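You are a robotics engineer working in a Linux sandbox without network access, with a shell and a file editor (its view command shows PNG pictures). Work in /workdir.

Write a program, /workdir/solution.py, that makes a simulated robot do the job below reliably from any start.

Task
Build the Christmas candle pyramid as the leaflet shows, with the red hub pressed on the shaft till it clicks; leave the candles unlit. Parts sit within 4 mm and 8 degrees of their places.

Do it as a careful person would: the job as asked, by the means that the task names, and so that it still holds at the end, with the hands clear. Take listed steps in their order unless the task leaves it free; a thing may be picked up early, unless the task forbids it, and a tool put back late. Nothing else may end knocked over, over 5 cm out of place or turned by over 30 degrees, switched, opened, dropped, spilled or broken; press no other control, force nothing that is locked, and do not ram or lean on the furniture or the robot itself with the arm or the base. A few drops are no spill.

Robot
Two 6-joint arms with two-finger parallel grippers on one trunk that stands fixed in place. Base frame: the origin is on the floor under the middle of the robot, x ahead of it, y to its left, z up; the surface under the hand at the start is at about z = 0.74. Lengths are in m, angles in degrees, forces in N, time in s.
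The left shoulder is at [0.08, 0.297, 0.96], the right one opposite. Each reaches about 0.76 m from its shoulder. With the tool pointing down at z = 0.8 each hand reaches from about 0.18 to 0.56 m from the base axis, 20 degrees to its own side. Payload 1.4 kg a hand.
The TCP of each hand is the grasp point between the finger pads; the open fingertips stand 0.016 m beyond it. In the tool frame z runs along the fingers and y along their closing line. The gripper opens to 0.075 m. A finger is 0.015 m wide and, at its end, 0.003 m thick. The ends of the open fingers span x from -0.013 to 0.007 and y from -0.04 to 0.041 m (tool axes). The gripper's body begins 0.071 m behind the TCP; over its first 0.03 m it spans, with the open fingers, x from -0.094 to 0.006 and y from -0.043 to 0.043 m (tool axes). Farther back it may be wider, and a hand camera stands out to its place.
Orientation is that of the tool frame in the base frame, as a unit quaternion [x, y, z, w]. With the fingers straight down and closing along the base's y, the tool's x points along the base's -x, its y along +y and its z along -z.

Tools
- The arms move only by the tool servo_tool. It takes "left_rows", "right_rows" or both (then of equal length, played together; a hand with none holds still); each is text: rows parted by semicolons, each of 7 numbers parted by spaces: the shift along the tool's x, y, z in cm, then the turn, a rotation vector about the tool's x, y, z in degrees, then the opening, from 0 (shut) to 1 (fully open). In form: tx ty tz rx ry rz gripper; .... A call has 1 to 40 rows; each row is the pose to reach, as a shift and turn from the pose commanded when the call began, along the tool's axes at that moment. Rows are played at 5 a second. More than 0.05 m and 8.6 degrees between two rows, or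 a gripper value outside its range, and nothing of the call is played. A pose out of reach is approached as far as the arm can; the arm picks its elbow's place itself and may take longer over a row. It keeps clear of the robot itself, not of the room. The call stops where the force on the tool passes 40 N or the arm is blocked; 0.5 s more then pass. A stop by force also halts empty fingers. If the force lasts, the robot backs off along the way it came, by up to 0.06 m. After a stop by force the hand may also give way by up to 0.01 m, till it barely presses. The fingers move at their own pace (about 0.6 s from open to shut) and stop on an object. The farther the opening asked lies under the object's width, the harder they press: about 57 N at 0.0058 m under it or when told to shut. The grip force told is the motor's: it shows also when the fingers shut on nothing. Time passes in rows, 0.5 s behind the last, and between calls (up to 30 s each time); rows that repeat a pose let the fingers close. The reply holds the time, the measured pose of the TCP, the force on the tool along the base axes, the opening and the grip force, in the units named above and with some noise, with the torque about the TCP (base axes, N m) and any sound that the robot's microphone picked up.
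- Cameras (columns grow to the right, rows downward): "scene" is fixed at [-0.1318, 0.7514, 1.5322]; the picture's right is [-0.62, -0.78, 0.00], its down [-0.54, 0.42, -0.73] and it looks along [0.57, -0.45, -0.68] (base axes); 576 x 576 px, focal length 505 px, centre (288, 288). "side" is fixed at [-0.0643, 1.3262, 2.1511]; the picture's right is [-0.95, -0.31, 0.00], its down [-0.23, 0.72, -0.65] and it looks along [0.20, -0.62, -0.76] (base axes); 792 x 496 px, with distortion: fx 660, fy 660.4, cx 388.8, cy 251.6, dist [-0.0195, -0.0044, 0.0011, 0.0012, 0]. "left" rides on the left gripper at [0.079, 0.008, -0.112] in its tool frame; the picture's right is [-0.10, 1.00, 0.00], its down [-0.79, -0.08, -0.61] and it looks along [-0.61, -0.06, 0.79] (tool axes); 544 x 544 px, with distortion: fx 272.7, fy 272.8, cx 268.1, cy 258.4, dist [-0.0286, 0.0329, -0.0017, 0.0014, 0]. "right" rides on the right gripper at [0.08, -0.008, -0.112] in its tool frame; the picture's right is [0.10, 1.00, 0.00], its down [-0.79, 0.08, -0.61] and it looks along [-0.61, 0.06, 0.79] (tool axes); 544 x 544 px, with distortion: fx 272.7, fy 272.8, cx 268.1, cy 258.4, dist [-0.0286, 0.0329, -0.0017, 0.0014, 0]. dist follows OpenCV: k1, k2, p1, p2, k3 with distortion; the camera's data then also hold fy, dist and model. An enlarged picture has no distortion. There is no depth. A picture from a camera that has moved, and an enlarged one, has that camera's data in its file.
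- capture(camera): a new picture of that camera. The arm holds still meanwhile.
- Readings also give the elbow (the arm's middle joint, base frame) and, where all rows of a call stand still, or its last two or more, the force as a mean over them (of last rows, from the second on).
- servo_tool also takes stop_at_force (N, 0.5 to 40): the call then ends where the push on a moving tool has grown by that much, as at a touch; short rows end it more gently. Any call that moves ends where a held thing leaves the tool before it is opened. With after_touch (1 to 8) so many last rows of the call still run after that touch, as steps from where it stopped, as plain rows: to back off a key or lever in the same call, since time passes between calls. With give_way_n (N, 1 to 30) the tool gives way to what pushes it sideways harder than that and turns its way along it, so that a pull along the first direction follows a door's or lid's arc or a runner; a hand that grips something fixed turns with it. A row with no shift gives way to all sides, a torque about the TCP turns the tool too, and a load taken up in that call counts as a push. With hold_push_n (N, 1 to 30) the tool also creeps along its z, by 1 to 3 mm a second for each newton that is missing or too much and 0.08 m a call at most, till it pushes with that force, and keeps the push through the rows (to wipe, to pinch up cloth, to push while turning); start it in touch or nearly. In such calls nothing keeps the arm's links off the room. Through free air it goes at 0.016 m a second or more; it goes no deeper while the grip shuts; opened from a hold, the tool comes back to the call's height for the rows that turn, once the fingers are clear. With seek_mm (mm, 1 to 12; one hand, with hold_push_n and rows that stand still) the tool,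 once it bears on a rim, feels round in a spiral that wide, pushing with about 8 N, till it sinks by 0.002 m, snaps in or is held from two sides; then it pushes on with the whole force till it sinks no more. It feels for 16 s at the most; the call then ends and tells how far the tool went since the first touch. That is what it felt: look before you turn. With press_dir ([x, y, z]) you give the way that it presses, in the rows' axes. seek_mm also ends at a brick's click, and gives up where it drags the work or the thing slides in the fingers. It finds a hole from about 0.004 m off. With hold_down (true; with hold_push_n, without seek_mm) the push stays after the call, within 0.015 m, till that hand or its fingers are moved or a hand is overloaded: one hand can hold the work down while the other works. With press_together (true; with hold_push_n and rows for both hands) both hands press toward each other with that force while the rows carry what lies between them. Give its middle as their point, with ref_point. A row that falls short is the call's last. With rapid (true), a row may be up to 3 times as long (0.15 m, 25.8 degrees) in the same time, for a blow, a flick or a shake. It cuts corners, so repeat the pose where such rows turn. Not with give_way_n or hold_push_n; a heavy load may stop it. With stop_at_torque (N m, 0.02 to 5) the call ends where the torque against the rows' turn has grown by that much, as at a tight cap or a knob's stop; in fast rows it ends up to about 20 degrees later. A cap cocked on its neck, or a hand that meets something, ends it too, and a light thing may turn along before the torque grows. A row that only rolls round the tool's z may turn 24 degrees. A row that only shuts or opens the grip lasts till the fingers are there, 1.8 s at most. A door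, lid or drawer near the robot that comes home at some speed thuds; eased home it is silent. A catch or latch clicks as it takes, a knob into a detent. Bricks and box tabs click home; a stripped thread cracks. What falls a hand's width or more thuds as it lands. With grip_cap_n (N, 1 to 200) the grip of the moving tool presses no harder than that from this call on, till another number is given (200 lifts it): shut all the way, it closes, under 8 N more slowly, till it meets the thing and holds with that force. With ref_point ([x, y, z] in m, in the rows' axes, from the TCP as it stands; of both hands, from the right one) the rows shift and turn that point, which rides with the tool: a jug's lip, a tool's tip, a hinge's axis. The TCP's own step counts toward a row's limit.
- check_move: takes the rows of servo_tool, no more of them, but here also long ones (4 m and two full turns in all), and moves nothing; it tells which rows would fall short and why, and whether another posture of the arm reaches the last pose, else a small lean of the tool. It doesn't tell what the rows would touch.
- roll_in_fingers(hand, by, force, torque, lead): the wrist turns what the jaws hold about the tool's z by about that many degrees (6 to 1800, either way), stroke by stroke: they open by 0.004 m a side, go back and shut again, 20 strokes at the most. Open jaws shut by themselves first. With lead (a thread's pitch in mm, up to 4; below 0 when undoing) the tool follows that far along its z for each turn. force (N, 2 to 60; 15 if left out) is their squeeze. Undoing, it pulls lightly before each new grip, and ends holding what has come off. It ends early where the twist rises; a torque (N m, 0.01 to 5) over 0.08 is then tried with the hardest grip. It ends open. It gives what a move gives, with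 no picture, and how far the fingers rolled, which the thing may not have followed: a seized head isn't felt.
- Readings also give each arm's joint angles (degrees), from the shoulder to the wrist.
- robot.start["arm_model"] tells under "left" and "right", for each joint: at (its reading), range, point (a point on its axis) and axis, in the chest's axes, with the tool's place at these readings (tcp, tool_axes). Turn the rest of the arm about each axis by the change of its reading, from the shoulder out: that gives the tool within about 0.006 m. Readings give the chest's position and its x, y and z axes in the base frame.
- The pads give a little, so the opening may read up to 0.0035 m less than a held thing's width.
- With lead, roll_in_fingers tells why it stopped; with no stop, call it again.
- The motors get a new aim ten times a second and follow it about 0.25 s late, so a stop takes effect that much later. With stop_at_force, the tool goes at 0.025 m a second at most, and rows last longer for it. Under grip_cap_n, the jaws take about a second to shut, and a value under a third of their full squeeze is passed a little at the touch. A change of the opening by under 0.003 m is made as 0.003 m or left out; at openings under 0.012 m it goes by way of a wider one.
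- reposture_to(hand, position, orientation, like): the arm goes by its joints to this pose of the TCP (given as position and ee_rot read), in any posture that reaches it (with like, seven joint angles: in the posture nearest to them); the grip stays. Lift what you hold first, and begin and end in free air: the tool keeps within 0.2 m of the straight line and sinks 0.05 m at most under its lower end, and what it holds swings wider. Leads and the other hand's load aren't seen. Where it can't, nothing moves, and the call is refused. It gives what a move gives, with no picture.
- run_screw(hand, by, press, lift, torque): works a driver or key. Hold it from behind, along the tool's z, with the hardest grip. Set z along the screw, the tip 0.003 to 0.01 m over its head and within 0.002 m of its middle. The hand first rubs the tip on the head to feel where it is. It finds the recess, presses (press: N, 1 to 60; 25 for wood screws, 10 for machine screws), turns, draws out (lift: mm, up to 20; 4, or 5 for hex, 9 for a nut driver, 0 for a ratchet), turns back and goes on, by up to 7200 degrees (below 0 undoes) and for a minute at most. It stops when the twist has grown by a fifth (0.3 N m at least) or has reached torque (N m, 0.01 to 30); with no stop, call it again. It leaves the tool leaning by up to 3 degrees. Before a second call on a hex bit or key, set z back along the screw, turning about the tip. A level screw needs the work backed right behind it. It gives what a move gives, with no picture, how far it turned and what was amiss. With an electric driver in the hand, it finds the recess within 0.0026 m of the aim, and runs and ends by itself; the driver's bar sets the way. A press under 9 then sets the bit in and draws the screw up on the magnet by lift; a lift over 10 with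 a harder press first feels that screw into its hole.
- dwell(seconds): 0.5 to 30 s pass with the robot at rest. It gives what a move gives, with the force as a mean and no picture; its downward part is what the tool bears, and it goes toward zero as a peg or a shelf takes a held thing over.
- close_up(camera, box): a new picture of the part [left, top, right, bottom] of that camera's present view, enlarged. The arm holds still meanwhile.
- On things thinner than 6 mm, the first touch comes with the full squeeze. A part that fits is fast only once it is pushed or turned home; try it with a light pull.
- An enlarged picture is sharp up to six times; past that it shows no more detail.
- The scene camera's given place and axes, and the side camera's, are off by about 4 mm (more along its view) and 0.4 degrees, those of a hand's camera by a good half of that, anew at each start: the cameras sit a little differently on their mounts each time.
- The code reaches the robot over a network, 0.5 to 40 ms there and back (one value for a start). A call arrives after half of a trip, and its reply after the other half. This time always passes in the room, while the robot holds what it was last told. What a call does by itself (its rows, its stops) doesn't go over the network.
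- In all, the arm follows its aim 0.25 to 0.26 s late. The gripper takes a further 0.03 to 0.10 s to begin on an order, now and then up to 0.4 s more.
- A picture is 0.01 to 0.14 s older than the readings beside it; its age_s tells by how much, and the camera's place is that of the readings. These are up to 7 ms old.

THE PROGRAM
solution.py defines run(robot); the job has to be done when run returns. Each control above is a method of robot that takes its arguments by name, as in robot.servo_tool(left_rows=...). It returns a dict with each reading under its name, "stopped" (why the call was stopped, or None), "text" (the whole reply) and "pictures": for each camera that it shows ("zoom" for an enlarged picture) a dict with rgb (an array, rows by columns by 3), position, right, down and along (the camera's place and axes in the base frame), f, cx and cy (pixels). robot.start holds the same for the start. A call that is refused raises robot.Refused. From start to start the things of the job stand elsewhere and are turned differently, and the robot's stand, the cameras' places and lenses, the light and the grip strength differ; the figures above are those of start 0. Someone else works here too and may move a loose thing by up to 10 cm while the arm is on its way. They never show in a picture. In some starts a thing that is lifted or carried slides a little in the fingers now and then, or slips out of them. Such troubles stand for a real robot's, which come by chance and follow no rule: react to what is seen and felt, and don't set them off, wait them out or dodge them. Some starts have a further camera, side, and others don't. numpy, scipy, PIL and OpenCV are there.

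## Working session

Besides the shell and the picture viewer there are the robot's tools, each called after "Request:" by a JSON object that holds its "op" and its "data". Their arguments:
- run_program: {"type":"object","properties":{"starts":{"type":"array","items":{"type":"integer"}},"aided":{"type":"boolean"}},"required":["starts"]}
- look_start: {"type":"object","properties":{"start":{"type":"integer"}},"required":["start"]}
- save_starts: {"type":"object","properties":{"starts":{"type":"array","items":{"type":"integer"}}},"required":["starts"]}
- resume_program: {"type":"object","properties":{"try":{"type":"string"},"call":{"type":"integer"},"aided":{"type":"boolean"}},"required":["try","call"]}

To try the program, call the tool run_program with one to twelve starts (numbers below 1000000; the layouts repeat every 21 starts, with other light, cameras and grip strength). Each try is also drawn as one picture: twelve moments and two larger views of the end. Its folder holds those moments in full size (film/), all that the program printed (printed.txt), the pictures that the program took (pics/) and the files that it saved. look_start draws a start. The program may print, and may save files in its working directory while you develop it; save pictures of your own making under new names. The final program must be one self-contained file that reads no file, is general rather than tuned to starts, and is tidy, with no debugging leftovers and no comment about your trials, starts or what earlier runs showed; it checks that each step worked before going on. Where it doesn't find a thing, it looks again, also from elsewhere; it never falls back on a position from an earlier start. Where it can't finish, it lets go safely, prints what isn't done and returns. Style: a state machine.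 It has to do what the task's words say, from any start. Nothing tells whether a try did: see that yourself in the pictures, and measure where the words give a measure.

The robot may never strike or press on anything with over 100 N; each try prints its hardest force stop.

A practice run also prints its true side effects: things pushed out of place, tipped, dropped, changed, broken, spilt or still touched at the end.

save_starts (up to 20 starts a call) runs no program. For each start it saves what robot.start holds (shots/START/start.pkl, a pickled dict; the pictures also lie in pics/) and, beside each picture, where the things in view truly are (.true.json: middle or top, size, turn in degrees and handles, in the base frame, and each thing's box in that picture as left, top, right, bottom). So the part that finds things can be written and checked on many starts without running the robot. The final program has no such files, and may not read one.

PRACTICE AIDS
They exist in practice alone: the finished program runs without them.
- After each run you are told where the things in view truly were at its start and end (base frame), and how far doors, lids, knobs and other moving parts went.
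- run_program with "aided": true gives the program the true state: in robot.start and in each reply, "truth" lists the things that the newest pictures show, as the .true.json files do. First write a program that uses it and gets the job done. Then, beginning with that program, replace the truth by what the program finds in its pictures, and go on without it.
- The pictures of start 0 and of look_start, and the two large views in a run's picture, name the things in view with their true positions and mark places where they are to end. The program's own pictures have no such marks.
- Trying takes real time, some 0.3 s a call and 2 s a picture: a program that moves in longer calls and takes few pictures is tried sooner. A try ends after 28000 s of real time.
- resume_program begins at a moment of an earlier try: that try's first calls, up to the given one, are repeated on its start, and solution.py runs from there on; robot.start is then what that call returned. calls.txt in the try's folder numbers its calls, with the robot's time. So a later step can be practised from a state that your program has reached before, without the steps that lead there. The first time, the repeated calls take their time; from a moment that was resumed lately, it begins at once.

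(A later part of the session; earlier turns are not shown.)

```bash
cd /workdir && cat src/i_grips.py
```

```text
# ---------------------------------------------------------------------------------------------
# Choosing grips: which hand takes a part how, and whether it has to be handed over on the way.
# Scores are lengths, about the room that a grip leaves; 0 or less means that it won't do.
# ---------------------------------------------------------------------------------------------

BACK_OFF = 35 * MM
TAKE_GAP, LEAVE_GAP = 16 * MM, 9 * MM
GOOD = 4.5 * MM
MOST_PUSH = 30
SCORE = operator.attrgetter('score')
Grip = collections.namedtuple('Grip', 'arm G width opening score index')
Route = collections.namedtuple('Route', 'score thing grips posture turn')
NO_ROUTE = Route(0, None, [], None, 0)


def softened(scores):
    """Keeps poor scores in their order and above 0."""
    return 0.7 * MM * np.logaddexp(0, scores / (0.7 * MM))


def rate(space, T, openings, lift, watch=None, least=1.5 * MM):
    """Scores hand poses by reach and clearance, there, backed off and lifted. The camera should see watch."""
    arm = space.arm
    q, room = arm.angles(np.array([T, T @ pose((0, 0, -BACK_OFF)), shifted(T, EZ * lift)]))
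    room, lean = room.min(0), np.arccos(np.clip(-T[:, 2, 2], -1, 1))
    fine = room > 0.04
    if watch is not None:
        seen = apply(inv(T @ arm.camera.local), watch)
        fine &= (np.abs(seen[:, :2]) < 0.8 * seen[:, 2:]).all(1)
    clear = np.where(fine, 9 * MM, least)
    for opening, stage in itertools.product(np.unique(openings[fine]), q):
        i = np.flatnonzero((openings == opening) & (clear > least))
        clear[i] = np.minimum(clear[i], space.clearance(stage[i], opening))
    comfort = 4 * np.minimum(room / 0.25, 1) - 5 * np.maximum(lean - 45 * DEG, 0) - 2 * np.abs(q[0, :, 4]) ** 2
    return np.where(clear > least, softened(clear + comfort * MM), 0)


def both(a, b):
    return np.where(np.minimum(a, b) > 0, np.minimum(a, b) * 0.8 + (a + b) * 0.1, 0)


def less(scores, costs):
    return np.where(scores > 0, softened(scores - costs), 0)


def buried(world, thing):
    """Whether lifting the thing would lift another."""
    skins = [apply(other.T, other.shape.skin) for other in world.things if other is not thing and other not in thing.chain()]
    points = apply(inv(shifted(thing.T, np.outer((10, 18, 26), EZ) * MM)), np.vstack(skins))
    return thing.shape.distance(points).min() < -0.5 * MM


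def grip_of(arm, kind, scores, i, gap=TAKE_GAP):
    return Grip(arm, kind.grasps[i], kind.widths[i], kind.widths[i] + gap, scores[i], i)


class Meetings:
    """Finds postures in which one hand can take a thing from the other."""

    def __init__(self, world, thing):
        self.world, self.thing = world, thing
        self.spaces = {arm: world.space(arm, [thing], alone=True) for arm in world.arms}
        self.offers = {}
        for arm in world.arms:
            side = np.sign(arm.root[1])
            axes = tool_axes(*(grid.ravel() * DEG for grid in np.meshgrid(
                -side * np.arange(-30, 121, 30), np.arange(0, 101, 20), np.arange(-120, 121, 30))))
            nearest = max(0.34, inv(arm.stand)[0, 3] - 0.19)
            spots = vec(*itertools.product((nearest, nearest + 0.07), (-0.06, 0.06), (0.85, 0.92, 0.99)))
            T = (arm.stand @ pose(spots[:, None], axes)).reshape(-1, 4, 4)
            q, room = arm.angles(T)
            self.offers[arm] = T[room > 0.15], q[room > 0.15], room[room > 0.15]

    def apart(self, a, b):
        """The gap between the hands, the second on its way in; none if a camera comes near the other hand's body."""
        points = hand_points(a.arm, a.width + LEAVE_GAP, 'skin')
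        ways = [inv(b.G @ pose((0, 0, -b_back))) @ a.G @ pose((0, 0, -a_back))
                for a_back, b_back in ((0, 0), (0.015, 0), (0, 0.015), (BACK_OFF, 0), (0, BACK_OFF))]
        points = apply(np.float32(ways), np.float32(points))
        palm, stalk = np.cumsum([len(solid.shape.skin) for solid in a.arm.solids()[:2]])
        cameras = (b.arm.hand.shape.distance(points[:, palm:stalk]),
                   b.arm.stalk.shape.distance(points[:, :stalk] - np.float32(b.arm.stalk.local[:3, 3])))
        return hand_distance(b.arm, points, b.opening).min() * (min(map(np.min, cameras)) > FAR - MM)

    def find(self, a, b):
        """The score and the posture of the giver, for the giver's grip a and the taker's b."""
        a = a._replace(G=self.thing.kind.squared(a.G, a.width))
        apart = self.apart(a, b)
        if apart < 5 * MM:
            return 0, None
        T, q, room = self.offers[a.arm]
        taker = T @ inv(a.G) @ b.G
        r, other_room = b.arm.angles(np.array([taker, taker @ pose((0, 0, -BACK_OFF))]))
        room = np.minimum(room, other_room.min(0))
        merit = np.minimum(room, 0.3) - 0.1 * (q[:, 4] ** 2 + r[0, :, 4] ** 2) - 0.5 * T[:, 2, 3] - 0.05 * (T[:, 2, 2] + taker[:, 2, 2])
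        order = np.argsort(-merit)
        order = order[room[order] > 0.1][:36]
        for i in np.array_split(order, 3) if len(order) else ():
            clear = np.min([
                self.spaces[a.arm].clearance(q[i], a.width + LEAVE_GAP, (self.thing.shape, inv(a.G))),
                self.spaces[b.arm].clearance(r[0, i], b.opening),
                self.spaces[b.arm].clearance(r[1, i], b.opening),
                *arms_apart(hull(a.arm, q[i], a.width + LEAVE_GAP), hull(b.arm, r[:, i], b.opening)) - 3 * MM], 0)
            if (clear > 13 * MM).any():
                best = i[np.argmax(clear > 13 * MM)]
                return min(apart - 2 * MM, 9 * MM) + 4 * MM * min(room[best] / 0.25, 1), q[best]
        return 0, None


class Router:
    """Finds the grips that bring one of some like things into one of some seats.
    The seats come round to the hand if the pivot, which carries them, is first turned.
    In a tight place the fingers open less, and may graze what lies beside the thing."""

    def __init__(self, world, things, seats, pivot, earlier, tight=False):
        self.gap, self.least = (LEAVE_GAP, -1.5 * MM) if tight else (TAKE_GAP, 1.5 * MM)
        self.earlier = [grip.index for grip in earlier.grips if grip.index is not None]
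        self.world, self.things, self.seats, self.pivot = world, things, seats, pivot
        self.kind, self.holder = things[0].kind, world.holder(things[0])
        self.taking, self.leaving = functools.cache(self.taking), functools.cache(self.leaving)

    def taking(self, arm, thing):
        """A score for each of the kind's grasps, to pick the thing up. Askew ones would jam it in a slot."""
        kind, space = self.kind, self.world.space(arm, [thing], alone=True)
        scores = rate(space, thing.T @ kind.grasps, kind.widths + self.gap, 25 * MM, least=self.least)
        return scores * (kind.square | (thing.T[2, 2] < 0.97) | (thing.T[2, 3] < 4 * MM))

    def placing(self, arm, G, widths, turn):
        """Scores for grasps at each of the seats. A paddle that is held by its blade can't be pushed in."""
        before = self.pivot.local
        self.pivot.local = before @ pose(rotation=rz(turn))
        space = self.world.space(arm, self.things if len(self.things) == 1 else [], alone=True)
        scores = np.array([rate(space, seat.T @ G, widths + LEAVE_GAP, seat.depth + seat.rise, seat.T[:3, 3]) for seat in self.seats])
        self.pivot.local = before
        return less(scores * ~self.kind.by_blade(widths), (1.5 + abs(turn)) * MM if turn else 0)

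    def leaving(self, arm, turn):
        """A score for each of the kind's grasps, to put the thing into the best of the seats."""
        kind = self.kind
        scores = self.placing(arm, kind.squared(kind.grasps, kind.widths), kind.widths, turn).max(0)
        alike = scores.reshape(-1, len(kind.likes), len(kind.spins) // len(kind.likes))
        return np.broadcast_to(alike.max(1, keepdims=True), alike.shape).ravel()

    def seating(self, turn):
        """For the thing in the hand: the best score, its seat and the hand's pose there."""
        G = self.kind.likes @ inv(self.holder.held.local)
        scores = self.placing(self.holder, G, np.full(len(G), self.holder.width), turn)
        k, i = np.unravel_index((scores * self.world.rng.uniform(0.97, 1, scores.shape)).argmax(), scores.shape)
        return scores[k, i], self.seats[k], self.seats[k].T @ G[i]

    def direct(self, turns):
        """The best route in one hand."""
        if self.holder:
            return max((Route(self.seating(turn)[0], self.holder.held, [], None, turn) for turn in turns), key=SCORE)
        best = NO_ROUTE
        for arm, thing, turn in itertools.product(self.world.arms, self.things, turns):
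            if self.taking(arm, thing).any():
                scores = less(both(self.taking(arm, thing), self.leaving(arm, turn)), self.kind.costs)
                i = (scores * self.world.rng.uniform(0.95 if not thing.failures else 0.6, 1, len(scores))).argmax()
                best = max(best, Route(scores[i], thing, [grip_of(arm, self.kind, scores, i, self.gap)], None, turn), key=SCORE)
        return best

    def sample(self, arm, scores, count, gap=TAKE_GAP):
        """The grips of the earlier route and some varied others, the better ones the likelier."""
        scores = less(scores, self.kind.costs)
        lots = scores / (1.5 * MM) + self.world.rng.gumbel(size=len(scores)) + 99 * np.isin(np.arange(len(scores)), self.earlier)
        order = np.argsort(-lots)
        return [grip_of(arm, self.kind, scores, i, gap) for i in order[scores[order] > 0][:count]]

    def passing(self, passes, turns):
        """The best route with so many passes from hand to hand. Its posture is the giver's at the first."""
        world, kind, holder, best = self.world, self.kind, self.holder, NO_ROUTE
        for thing, first in itertools.product(self.things, [holder] if holder else world.arms):
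            if best.score > GOOD or not (holder or self.taking(first, thing).any()):
                continue
            meetings, last = Meetings(world, thing), world.other(first) if passes % 2 else first
            ends = np.array([self.leaving(last, turn) for turn in turns])
            givers = ([Grip(first, inv(thing.local), first.width, None, 13 * MM, None)] if holder else
                      self.sample(first, self.taking(first, thing), 12, self.gap))
            takers = self.sample(last, ends.max(0) * kind.square, (300 if passes == 1 else 30) if holder else 16)
            middles = self.sample(world.other(first), 13 * MM * kind.square, 150)
            known = {}
            for chain in sorted(itertools.product(givers, *[middles] * (passes - 1), takers), key=lambda chain: -min(map(SCORE, chain))):
                score = min(map(SCORE, chain))
                if best.score and score <= best.score + 0.7 * MM:
                    break
                for a, b in zip(chain, chain[1:]):
                    if score > best.score:
                        if (id(a), id(b)) not in known:
                            known[id(a), id(b)] = meetings.find(a, b)
                        score = min(score, known[id(a), id(b)][0])
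                if score > best.score:
                    best = Route(score, thing, chain, known[id(chain[0]), id(chain[1])][1], turns[ends[:, chain[-1].index].argmax()])
        return best

    def best(self, turns, good):
        """The simplest route that is good enough, or else the best, unless a simpler one is about as good."""
        best = NO_ROUTE
        for passes, some in itertools.product((0, 1, 2), ([0.0], [0.0] + turns)[:1 + bool(turns)]):
            if best.score < max(good - passes * MM, 1e-6):
                route = self.passing(passes, some) if passes else self.direct(some)
                best = route if route.score > 1.25 * best.score else best
        return best


def steering(carrier, turn, shift):
    """The motion that turns a carrier about its upright axis and shifts it."""
    return shifted(turned(pose(), rz(turn), carrier.T[:3, 3]), shift)


def stroke(world, handles, carrier, turn, shift):
    """The handle and the grip on it that take a free hand farthest through such a motion, and the share that they do."""
    best = (0, 0, None, None)
    count = math.ceil(max(abs(turn) / SPIN, norm(shift) / (10 * MM)))
    for handle, arm in itertools.product(handles, [arm for arm in world.arms if not arm.held]):
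        if best[:2] > (1, GOOD):
            break
        kind = handle.kind
        T, costs = handle.T @ kind.grasps, 2 * kind.costs
        scores = rate(world.space(arm, [handle], alone=True), T, kind.widths + TAKE_GAP, 0) * kind.square
        space = world.space(arm, world.riders(carrier), alone=True)
        for k in range(1, count + 1):
            i = np.flatnonzero(scores > 3 * MM)
            if len(i):
                moved = steering(carrier, turn * k / count, shift * k / count) @ T[i]
                scores[i] = np.minimum(scores[i], rate(space, moved, kind.widths[i] + LEAVE_GAP, 0))
                j = np.argmax(np.where(scores > 3 * MM, scores * world.rng.uniform(0.9, 1, len(scores)) - costs, -1))
                if scores[j] > 3 * MM and (k / count, scores[j] - costs[j]) > best[:2]:
                    best = k / count, scores[j] - costs[j], handle, grip_of(arm, kind, scores, j)
    return best[2], best[3], best[0]


def pressing_grip(world, thing):
    """The grip on a thing's best hold in which a push down bends the soft wrist least."""
    kind, best = thing.kind, (0, None)
    for arm in world.arms:
        T = thing.T @ kind.grasps
        scores = rate(world.space(arm, [thing], alone=True), T, kind.widths + TAKE_GAP, 0)
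        for i in np.flatnonzero((scores > 0) & (kind.widths == kind.widths[0])):
            q = arm.angles(T[i])[0]
            lead = arm.lead(q, -EZ * MOST_PUSH)
            if arm.angles(arm.pose_at(q + lead))[1] > 0:
                merit = softened(scores[i]) ** 0.3 / (norm(lead[3:]) + 4 * DEG)
                best = max(best, (merit, grip_of(arm, kind, scores, i)), key=operator.itemgetter(0))
    return best[1]


def resting_pose(world, arm):
    """A pose of the hand in which the held thing lies as low as it can, just above a free spot of the tray,
    and would roll along the table rather than off it."""
    thing, space = arm.held, world.space(arm, alone=True)
    axes = tool_axes(*(grid.ravel() * DEG for grid in np.meshgrid(np.arange(-90, 91, 30), np.arange(-15, 76, 10), np.arange(-90, 91, 45))))
    turns = pose(rotation=axes) @ thing.local
    lowest, middle = apply(turns, thing.shape.corners)[..., 2].min(1), apply(turns, thing.shape.centre)
    spots = vec(*itertools.product(np.arange(-160, 41, 25), np.arange(-320, 321, 32), [2])) * MM
    openness = np.minimum(norm(spots[:, None, :2] - thinned(space.cloud, 10 * MM)[:, :2]).min(1) - thing.shape.radius, 40 * MM)
    spots, openness = (column[np.argsort(-openness)[:60]] for column in (spots, openness))
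    T = pose(spots[:, None] - with_z(middle[:, :2], 0) - np.outer(lowest, EZ), axes).reshape(-1, 4, 4)
    q, room = arm.angles(np.array([T, shifted(T, EZ * 20 * MM), T @ pose((0, 0, -BACK_OFF))]))
    rolling = 12 * MM * np.abs(turns[:, 1, 2]) + 0.1 * np.abs(spots[:, :1] + 60 * MM)
    cost = (middle[:, 2] - lowest - 0.3 * openness[:, None] + rolling).ravel() + 5 * MM * T[:, 2, 2] + 2 * MM / np.maximum(room.min(0), 1e-3)
    order = np.argsort(cost)
    for some in np.array_split(order[room.min(0)[order] > 0.05][:3000], 100):
        some = some[space.clearance(q[0, some], arm.width + LEAVE_GAP) > 2 * MM]
        some = some[space.clearance(q[1, some], arm.width, arm.load()) > 12 * MM]
        if len(some):
            return T[some[0]]
    raise NoWay('no free spot on the tray')
```

```bash
cd /workdir && cat src/h_world.py
```

```text
# ---------------------------------------------------------------------------------------------
# The parts: how each may be held, and what is known of where it is.
# ---------------------------------------------------------------------------------------------

SPIN = 10 * DEG
STEM_HEIGHT = 18.3 * MM
SIGHT = ry(-16 * DEG) @ EZ
TILTS = np.concatenate([np.arange(-165, 0, 15), np.arange(0, 60, 6), np.arange(60, 181, 15)]) * DEG
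HOLDERS = {'turntable': [(45, -319, 1)], 'cross': [(45, -192, 0)],
           'pillar': [(-88, -138 - 46 * k, 2) for k in range(4)], 'candle': [(-162, -55 - 48 * k, 0) for k in range(4)],
           'paddle': [(x, y, 7.5) for x in (-140, -4) for y in (170, 245, 320)]}
WHOLE_KIT = vec(-0.33, -0.41), vec(0.14, 0.48)
STATIONS = {'left': [((-0.05, 0.03), (0, 0), 0), ((-0.19, 0.12), (0, 0.2), -0.6), ((-0.18, 0.32), (0, -0.1), 0.6),
                     ((0.02, 0.28), (0.2, 0), 0), ((-0.08, 0.2), (0.5, 0), 0), ((-0.2, 0.25), (0, 0.5), -1.2),
                     ((-0.19, -0.05), (0, -0.2), 0)],
            'right': [((-0.19, -0.3), (0, 0), 0), ((-0.17, -0.1), (0, 0), 0.6), ((0, -0.12), (0.3, 0), 0),
                      ((0, -0.3), (0.2, 0), -0.6), ((-0.14, -0.22), (0.4, 0.3), 0)]}


class Kind:
    """count: how many the kit has. rolls: the turns about x at which it may rest.
    period: the turn about z that leaves it as good as before. A hold is a spot, its width, how far it lies beyond
    the TCP, a turn of the closing line about x, and how much less it is liked than the best. In mm and degrees."""

    def __init__(self, name, shape, count, rolls, period, holds):
        self.name, self.shape, self.count, self.holds = name, shape, count, holds
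        self.rolls, self.period = vec(*rolls) * DEG, period * DEG
        self.tries = 80 if name in ('snowman', 'paddle') else 12 * count + 12
        self.round = self.period < 1.5 * SPIN
        self.spins = pose(rotation=rz(np.arange(1 if shape.flat else 36) * SPIN))
        self.likes = self.spins[::round(self.period / SPIN)]

    def by_blade(self, width):
        return self.shape.flat & np.greater(width, 18 * MM)

    def squared(self, G, width):
        """What becomes of grasps once the pads have turned a paddle's stem square to them."""
        askew = wrap(np.arctan2(G[..., 2, 1], G[..., 1, 1]), math.pi / 2) * (self.shape.flat & ~self.by_blade(width))
        return turned(G, rx(-askew), EZ * STEM_HEIGHT)

    def prepare(self, arm):
        """Lists the poses of the hand, in the part's frame, in which only the pads meet the part."""
        grasps = []
        for (spot, width, depth, roll, cost), tilt in itertools.product(self.holds, TILTS):
            for flip in (0, math.pi) if self.shape.flat else (0,):
                axes = rx(roll * DEG) @ tool_axes(0, tilt, flip)
                G = self.spins @ pose(vec(*spot) * MM - axes @ vec(1.5 if depth > 10 else 0.2 * depth - 4.3, 0, depth) * MM, axes)
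                points = apply(inv(G[:9:2]), self.shape.skin)
                if min(hand_distance(arm, points, (width + extra) * MM).min() for extra in (4, 12)) > 0.5 * MM:
                    grasps.append((G, np.full(len(G), width * MM), np.full(len(G), cost * MM)))
        self.grasps, self.widths, self.costs = (np.concatenate(column) for column in zip(*grasps or rim_grasps()))
        self.square = np.abs(self.grasps[:, 1, 1] * self.grasps[:, 2, 1]) * self.shape.flat < 0.01


def rim_grasps():
    """The base is held by its rim, a corner of one finger dipped into a candle's hole, the hand tilted clear of the cross."""
    for side, lean, tilt in itertools.product((1, -1), (18, 26, 34), (0, 9, 12)):
        axes = rx(-side * tilt * DEG) @ tool_axes(0, lean * DEG)
        G = pose(rotation=rz(np.arange(4) * math.pi / 2)) @ pose((vec(-1.8, side * 85, 13.8) - axes @ vec(6, -side * 13.4, 14.5)) * MM, axes)
        yield G, np.full(4, 8 * MM), np.full(4, (abs(lean - 26) / 12 + tilt ** 2 / 60) * MM)


def make_kinds():
    def along(*holds):
        return [((0, 0, z), width, depth, 0, cost) for z, width, depth, cost in holds]

    stem = [((x, 0, STEM_HEIGHT / MM), 10.3 + 2.2 * abs(askew), depth, roll + 15 * askew, cost + 1.5 * abs(askew))
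            for x, depth, cost in ((22, 7, 0), (36, 7, 1), (8, 11, 3), (20, 11, 1), (33, 11, 2), (46, 11, 2.5))
            for roll in (0, 90) for askew in (0, 1, -1)]
    blade = [((x, 0, STEM_HEIGHT / MM), width, 11, 30.5 + askew, 4) for x, width in ((97, 43.4), (70, 31)) for askew in (0, 10, -10)]
    return {kind.name: kind for kind in (
        Kind('base', base_shape(), 1, [0], 90, []),
        Kind('candle', candle_shape(), 4, [0, 0, 90], 10, along((56, 14, 6, 0), (38, 14, 8, 0.5), (22, 14, 6, 1))),
        Kind('pillar', pillar_shape(), 4, [0, 0, 90], 10, along((119, 16, 5, 0), (68, 15, 6, 0), (17, 16, 5, 1))),
        Kind('tree', tree_shape(), 2, [0, 103], 10, along((34, 24, 9, 0.5), (20, 30, 7, 0), (47, 18, 10, 2.5))),
        Kind('hub', hub_shape(), 1, [0, 0, 90, 140], 60, along((31, 16, 6, 0), (31, 16, 9, 0.5), (11, 57.8, 7, 3))),
        Kind('cross', cross_shape(), 1, [0, 0, 170], 90, along((18, 27.4, 9, 0), (20, 27.4, 9, 0.5), (21, 27.4, 10, 1))),
        Kind('turntable', turntable_shape(), 1, [0, 0, 12, 109], 10,
             along((140, 8, 3, 0), (100, 8, 3, 0), (65, 8, 3, 0), (170, 5, 6, 3))),
        Kind('snowman', snowman_shape(), 1, [0, 94], 360, along((44, 22, 7, 0), (19, 28, 7, 1))),
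        Kind('paddle', paddle_shape(), 6, np.arange(5, 360, 15), 360, stem + blade))}


class Thing(Frame):
    """A part. Its covariance is in its parent's axes. For the snowman, facing gathers what tells its spin."""

    def __init__(self, kind):
        super().__init__(pose(), None, kind.shape)
        self.kind, self.seat, self.known, self.failures = kind, None, False, 0
        self.covariance, self.facing = spread(1.5, 1.5), np.zeros(len(SPINS))

    def attach(self, parent, covariance):
        super().attach(parent)
        self.covariance = covariance

    def unseat(self):
        self.attach(None, spread(1.5, 1.5))
        self.seat = None

    def lose(self):
        self.unseat()
        self.known, self.facing = False, 0 * self.facing


class Seat:
    """A place of the leaflet, in the frame of the part that carries it, how far a part sinks into it,
    how much of that it may be short when it is let go, and how far above the mouth its way down begins."""

    def __init__(self, carrier, local, depth, slack=1.5, rise=15):
        self.carrier, self.local, self.depth, self.slack, self.rise = carrier, local, depth * MM, slack * MM, rise * MM

    @property
    def T(self):
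        return self.carrier.T @ self.local

    def goal(self, thing):
        """The thing's pose in the seat that needs the least turn from its present one."""
        yaw, period = yaw_of(inv(self.T) @ thing.T), thing.kind.period
        return self.T @ pose(rotation=rz(yaw if thing.kind.round else round(yaw / period) * period))

    def miss(self, thing):
        return gap(thing.T, self.goal(thing))

    def takes(self, thing, leeway=1.0):
        """Whether the thing sits in the seat, well within what the leaflet allows."""
        miss = self.miss(thing) / leeway
        return norm(miss[:2]) < 3 * MM and abs(miss[2]) < self.slack + 1.2 * MM and norm(miss[3:]) < 6.5 * DEG


class World:
    def __init__(self, robot):
        self.kinds = make_kinds()
        self.tray = Frame(pose(), None, tray_shape())
        news = {}
        self.arms = [Arm(robot, side, news) for side in ('left', 'right')]
        self.parts = [Thing(kind) for kind in self.kinds.values() for _ in range(kind.count)]
        self.unseen = Frame(pose(), None, Shape(grain=12).box(-120, 130, -390, 0, 180, 185).done())
        self.rng = np.random.default_rng(0)
        for kind in self.kinds.values():
            kind.prepare(self.arms[0])

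    @property
    def things(self):
        return [part for part in self.parts if part.known]

    def named(self, name):
        return [part for part in self.parts if part.kind.name == name]

    def other(self, arm):
        return self.arms[arm is self.arms[0]]

    def holder(self, thing):
        return next((arm for arm in self.arms if arm.held is thing), None)

    def riders(self, carrier):
        return [thing for thing in self.things if carrier in thing.chain()]

    def hands(self):
        return [solid for arm in self.arms for solid in arm.solids()]

    def loads(self):
        return [arm.held for arm in self.arms if arm.held]

    def solids(self):
        return [self.tray] + self.things + self.hands()

    def space(self, arm, skip=(), alone=False):
        """Till the tall turntable has been found, the hands stay above it wherever it may be."""
        skip = list(skip) + self.riders(arm.hand) + (self.riders(self.other(arm).hand) if alone else [])
        return Space(arm, [self.tray] + [thing for thing in self.things if thing not in skip]
                     + [self.unseen] * (not self.things), None if alone else self.other(arm))

    # ----- looking

    def match(self, arms, views, loose, reaches):
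        """Fits the hands by the tray, and the loose things (each with how far it may have moved) with them.
        Nothing is changed till the fit is accepted."""
        free = {arm.hand: arm.doubt() for arm in arms} | {thing: thing.covariance + noise for thing, noise in loose.items()}
        before = [frame.local for frame in free]
        fit = Fit(views, [self.tray] + list(loose), self.solids(), free, reaches)
        fit.arms, fit.views, fit.poses = arms, views, [frame.local for frame in free]
        for frame, local in zip(free, before):
            frame.local = local
        return fit

    def accept(self, fit):
        for frame, local in zip(fit.free, fit.poses):
            frame.local = local
        for arm in fit.arms:
            arm.learn(fit.spread(arm.hand))
        for thing in fit.free[len(fit.arms):]:
            thing.covariance = fit.spread(thing)

    def look(self, arms, spot, radius, reaches):
        """A whole and an enlarged picture from each arm. Returns them and whether they showed where the hands are."""
        fit = self.match(arms, [arm.snap() for arm in arms] + [arm.snap(spot, radius) for arm in arms], {}, reaches)
        if fit.support()[0] > 0.45:
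            self.accept(fit)
        return fit.views, fit.support()[0] > 0.45

    def locate(self, arm):
        """Finds the tray in one picture without a close guess. Returns whether it did."""
        view, best = arm.snap(), (0.62, None)
        view.gain = None
        Fit([view], arm.fingers, arm.solids(), {arm.camera: spread(2.5, 0.2)}, (6, 3, 1.5))
        arm.stalk.local = pose(arm.camera.local[:3, 3])
        for camera in camera_guesses(view, [self.tray]):
            arm.hand.local = camera @ inv(arm.camera.local)
            share, count = Fit([view], [self.tray], self.solids(), {arm.hand: spread(15, 2)}, (12, 8, 5, 2.5)).support()
            if count > 150 and share > best[0]:
                best = share, arm.hand.local
        found = best[1]
        if found is not None:
            arm.anchor = shifted(arm.anchor, (found - arm.true_pose(arm.state))[:3, 3] * (1, 1, 0))
            arm.doubt()
            arm.hand.local = found
            arm.learn(spread(3, 0.5))
            arm.gain = view.balance(self.tray)
            self.accept(self.match([arm], [view], {}, (5, 2.5, 1.5)))
        arm.moved_to(arm.reading)
        return found is not None

    def find_tray(self, arm):
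        self.park(self.other(arm))
        for x, y in itertools.product((-0.13, -0.19, -0.07), (0, -0.07, 0.07)):
            self.travel(arm, self.vantage(arm, vec(x, y + (0.08 if arm.side == 'left' else -0.15), 0), 0.42, vec(0.3, 0, -1)))
            if self.locate(arm):
                return
        raise Blocked('the tray is not in sight')

    def tour(self, arm, stations, distance):
        """Views from above each station: a spot, the slant of the sight and the hand's spin."""
        views = []
        self.park(self.other(arm))
        for spot, slant, spin in stations:
            with contextlib.suppress(NoWay):
                self.travel(arm, self.vantage(arm, vec(*spot, 0), distance, vec(*slant, -1), spin))
                taken, sure = self.look([arm], vec(*spot, 0), distance / 2, (14, 7, 3.5, 1.5))
                views += [view.keep(self.hands() + self.loads()) for view in taken if sure]
        return views

    def confirm(self, thing, T, views, unseen):
        """Whether the views show the thing at about this pose, which it then takes. Where they hardly show
        that place at all, the answer is unseen."""
        frame = Frame(T, None, thing.shape)
        solids = [self.tray] + [other for other in self.things if other is not thing]
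        refine(frame, best_views(views, frame, 6), solids, 2, (6, 4, 3), not thing.known)
        share, count = frame.seen
        log('   confirm', thing.kind.name, '%.2f/%d' % frame.seen, gap(T, frame.T) / vec(MM, MM, MM, DEG, DEG, DEG))
        if count < 50:
            return unseen
        if share > 0.55:
            self.adopt(thing, frame.T, thing.parent)
        return share > 0.55

    def find_turn(self, rotor, views):
        """The rotor spins at a touch. Finds its turn by all that rides on it."""
        riders, start, best = self.riders(rotor), rotor.local, (0, rotor.local)
        views = best_views(views, rotor, 4)
        for k in range(36):
            rotor.local = start @ pose(rotation=rz(k * SPIN))
            fit = Fit(views, riders, [self.tray] + self.things, {rotor: spread(0.3, (0.1, 0.1, 5))}, (9, 4))
            share = np.mean([share for share, count in map(fit.support, riders) if count > 20] or [0]) + 0.05 * (k == 0)
            best = max(best, (share, rotor.local), key=operator.itemgetter(0))
            if k == 0 and share > 0.75:
                break
        rotor.local = best[1]
        log('   rotor', '%.2f' % best[0], yaw_of(inv(start) @ rotor.local) / DEG)

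    def find(self, views, low, high):
        """Looks in a box for the parts that aren't known, first in the tray's holders."""
        hints = [(self.kinds[name], pose(vec(*spot) * MM)) for name in HOLDERS for spot in HOLDERS[name]]
        evidence = Evidence([view for view in views if view.dist is not None], low, high)
        for thing in self.things:
            evidence.explain(thing)
        for kind in self.kinds.values():
            missing = [part for part in self.named(kind.name) if not part.known]
            if missing:
                solids = [thing for thing in self.things if not any(part in thing.chain() for part in missing)]
                guesses = [(1, T) for hint, T in hints if hint is kind] + evidence.guesses(kind.shape, kind.rolls, self.rng)
                for part, frame in zip(missing, detect(kind, len(missing), views, guesses, [self.tray] + solids)):
                    self.adopt(part, frame.T)
                    evidence.explain(part)
                    log('   found', kind.name, '%.2f' % frame.share, part.T[:3, 3] * 1000, 'tilt %.0f yaw %.0f' % (math.acos(min(1, part.T[2, 2])) / DEG, yaw_of(part.T) / DEG))

    def adopt(self, part, T, parent=None):
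        """Of the poses that look alike, takes the one nearest to the last. The base lies flat on the tray."""
        likes = T @ pose(rotation=rz(np.arange(part.shape.symmetry) * 2 * math.pi / part.shape.symmetry))
        T = min(likes, key=lambda like: norm(gap(part.T, like)[3:]))
        part.known, part.parent, part.local = True, None, T
        part.attach(parent, spread(1.5, 1.5))
        if not part.kind.holds:
            part.local, part.covariance = pose(T[:3, 3] * (1, 1, 0), rz(yaw_of(T))), spread((1.5, 1.5, 0.1), (0.05, 0.05, 1))

    # ----- going places

    def travel(self, arm, q, opening=None):
        """Takes the arm, with what it holds, to a posture by a free way."""
        way = self.space(arm).way(arm.q, q, max(arm.width, opening or 0), arm.load())
        if way is None:
            raise NoWay('no free way')
        if opening is not None:
            arm.grip = opening / FULL_OPENING
        arm.droop = np.zeros(3)
        arm.follow([q for q in way for _ in range(2)][:-1], 30 * MM)

    def first_free(self, arm, q, margin, wish=None):
        space = self.space(arm)
        for some in np.array_split(q, 1 + len(q) // 12):
            for posture in some[space.clearance(some, arm.width, arm.load()) > margin]:
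                if wish is None or wish(posture):
                    return posture
        raise NoWay('no free place for the hand')

    def park(self, arm):
        """Takes the arm out of the other's way."""
        side = np.sign(arm.root[1])
        q, room = arm.angles(arm.stand @ pose([(0.24, side * y, z) for z in (1.02, 1.06) for y in (0.38, 0.33, 0.28, 0.24, 0.2)],
                                              tool_axes(0, 8 * DEG)))
        q = q[room > 0]
        q = q[np.minimum(self.space(arm).clearance(q, arm.width, arm.load()), 15 * MM).argmax()]
        if np.abs(q - arm.q).max() > 10 * DEG:
            self.travel(arm, q)

    def outlooks(self, arm, spot, distance):
        """Postures in which the hand's camera sees a spot above the fingers, their sights, spins and costs."""
        bearing = math.atan2(*(spot - arm.footing()[:3, 3])[1::-1])
        headings, leans, spins, stretch = (grid.ravel() for grid in np.meshgrid(
            bearing + np.arange(-60, 61, 20) * DEG, np.arange(-20, 71, 10) * DEG, np.arange(-90, 91, 30) * DEG, (1, 1.25, 1.6)))
        axes = tool_axes(headings, leans, spins)
        sight = axes @ SIGHT
        q, room = arm.angles(pose(spot - sight * distance * stretch[:, None] - axes @ arm.camera.local[:3, 3], axes))
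        cost = stretch + 0.1 * np.abs(q[:, 4]) + 0.02 / np.maximum(room, 1e-3)
        return [column[room > 0.05] for column in (q, sight, spins, cost)]

    def vantage(self, arm, spot, distance, toward=-EZ, spin=0.0, wish=None):
        """A free posture from which the hand's camera sees a spot, looking about that way."""
        q, sight, spins, cost = self.outlooks(arm, spot, distance)
        order = np.argsort(cost + norm(sight - unit(toward)) + 0.2 * np.abs(spins - spin))
        return self.first_free(arm, q[order[:300]], 15 * MM, wish)

    def clear_view(self, arm, points, skip):
        """A test of whether the camera, in a posture, sees most of some points."""
        other = self.other(arm)
        solids, balls = [solid for solid in self.things + other.solids() if solid not in skip], other.balls_at(other.q)

        def test(posture):
            eye = apply(arm.pose_at(posture), arm.camera.local[:3, 3])
            rays = eye + (points - eye) * np.linspace(0, 1, 20)[:, None, None]
            hidden = (norm(rays[..., None, :] - balls) < LINK_RADII).any((0, 2))
            for solid in solids:
                back = inv(solid.T)
                hidden |= solid.shape.hides(apply(back, eye), apply(back, points), 0.5 * MM)
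            return hidden.mean() < 0.25

        return test

    def go_to_see(self, thing, toward):
        """Brings the free hand that can best look that way at a thing there, and returns its arm."""
        spot, distance = thing.middle, max(0.2, 2.6 * thing.shape.radius)

        def cost(arm):
            _, sight, _, costs = self.outlooks(arm, spot, distance)
            return (costs + norm(sight - unit(toward))).min(initial=9)

        arm = min((arm for arm in self.arms if not arm.held), key=cost)
        if not self.other(arm).held:
            self.park(self.other(arm))
        points = (spot + apply(thing.T, thing.shape.corners)) / 2
        try:
            q = self.vantage(arm, spot, distance, toward, wish=self.clear_view(arm, points, [thing]))
        except NoWay:
            q = self.vantage(arm, spot, distance, toward)
        self.travel(arm, q)
        return arm

    def watch(self, worker, points, skip):
        """Brings the other hand's camera to see some points across the worker's line of sight. Returns the arms that see."""
        arm, spot = self.other(worker), points.mean(0)
        q, sight, spins, cost = self.outlooks(arm, spot, 0.27)
        across = np.abs(sight @ unit(spot - worker.camera.T[:3, 3]))
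        try:
            order = np.argsort(0.6 * cost + 2 * across ** 2 + np.abs(sight[:, 2] + 0.6) + 0.05 * np.abs(spins))
            self.travel(arm, self.first_free(arm, q[order[:400]], 16 * MM, self.clear_view(arm, points, skip)))
        except NoWay:
            return [worker]
        return [worker, arm]
```

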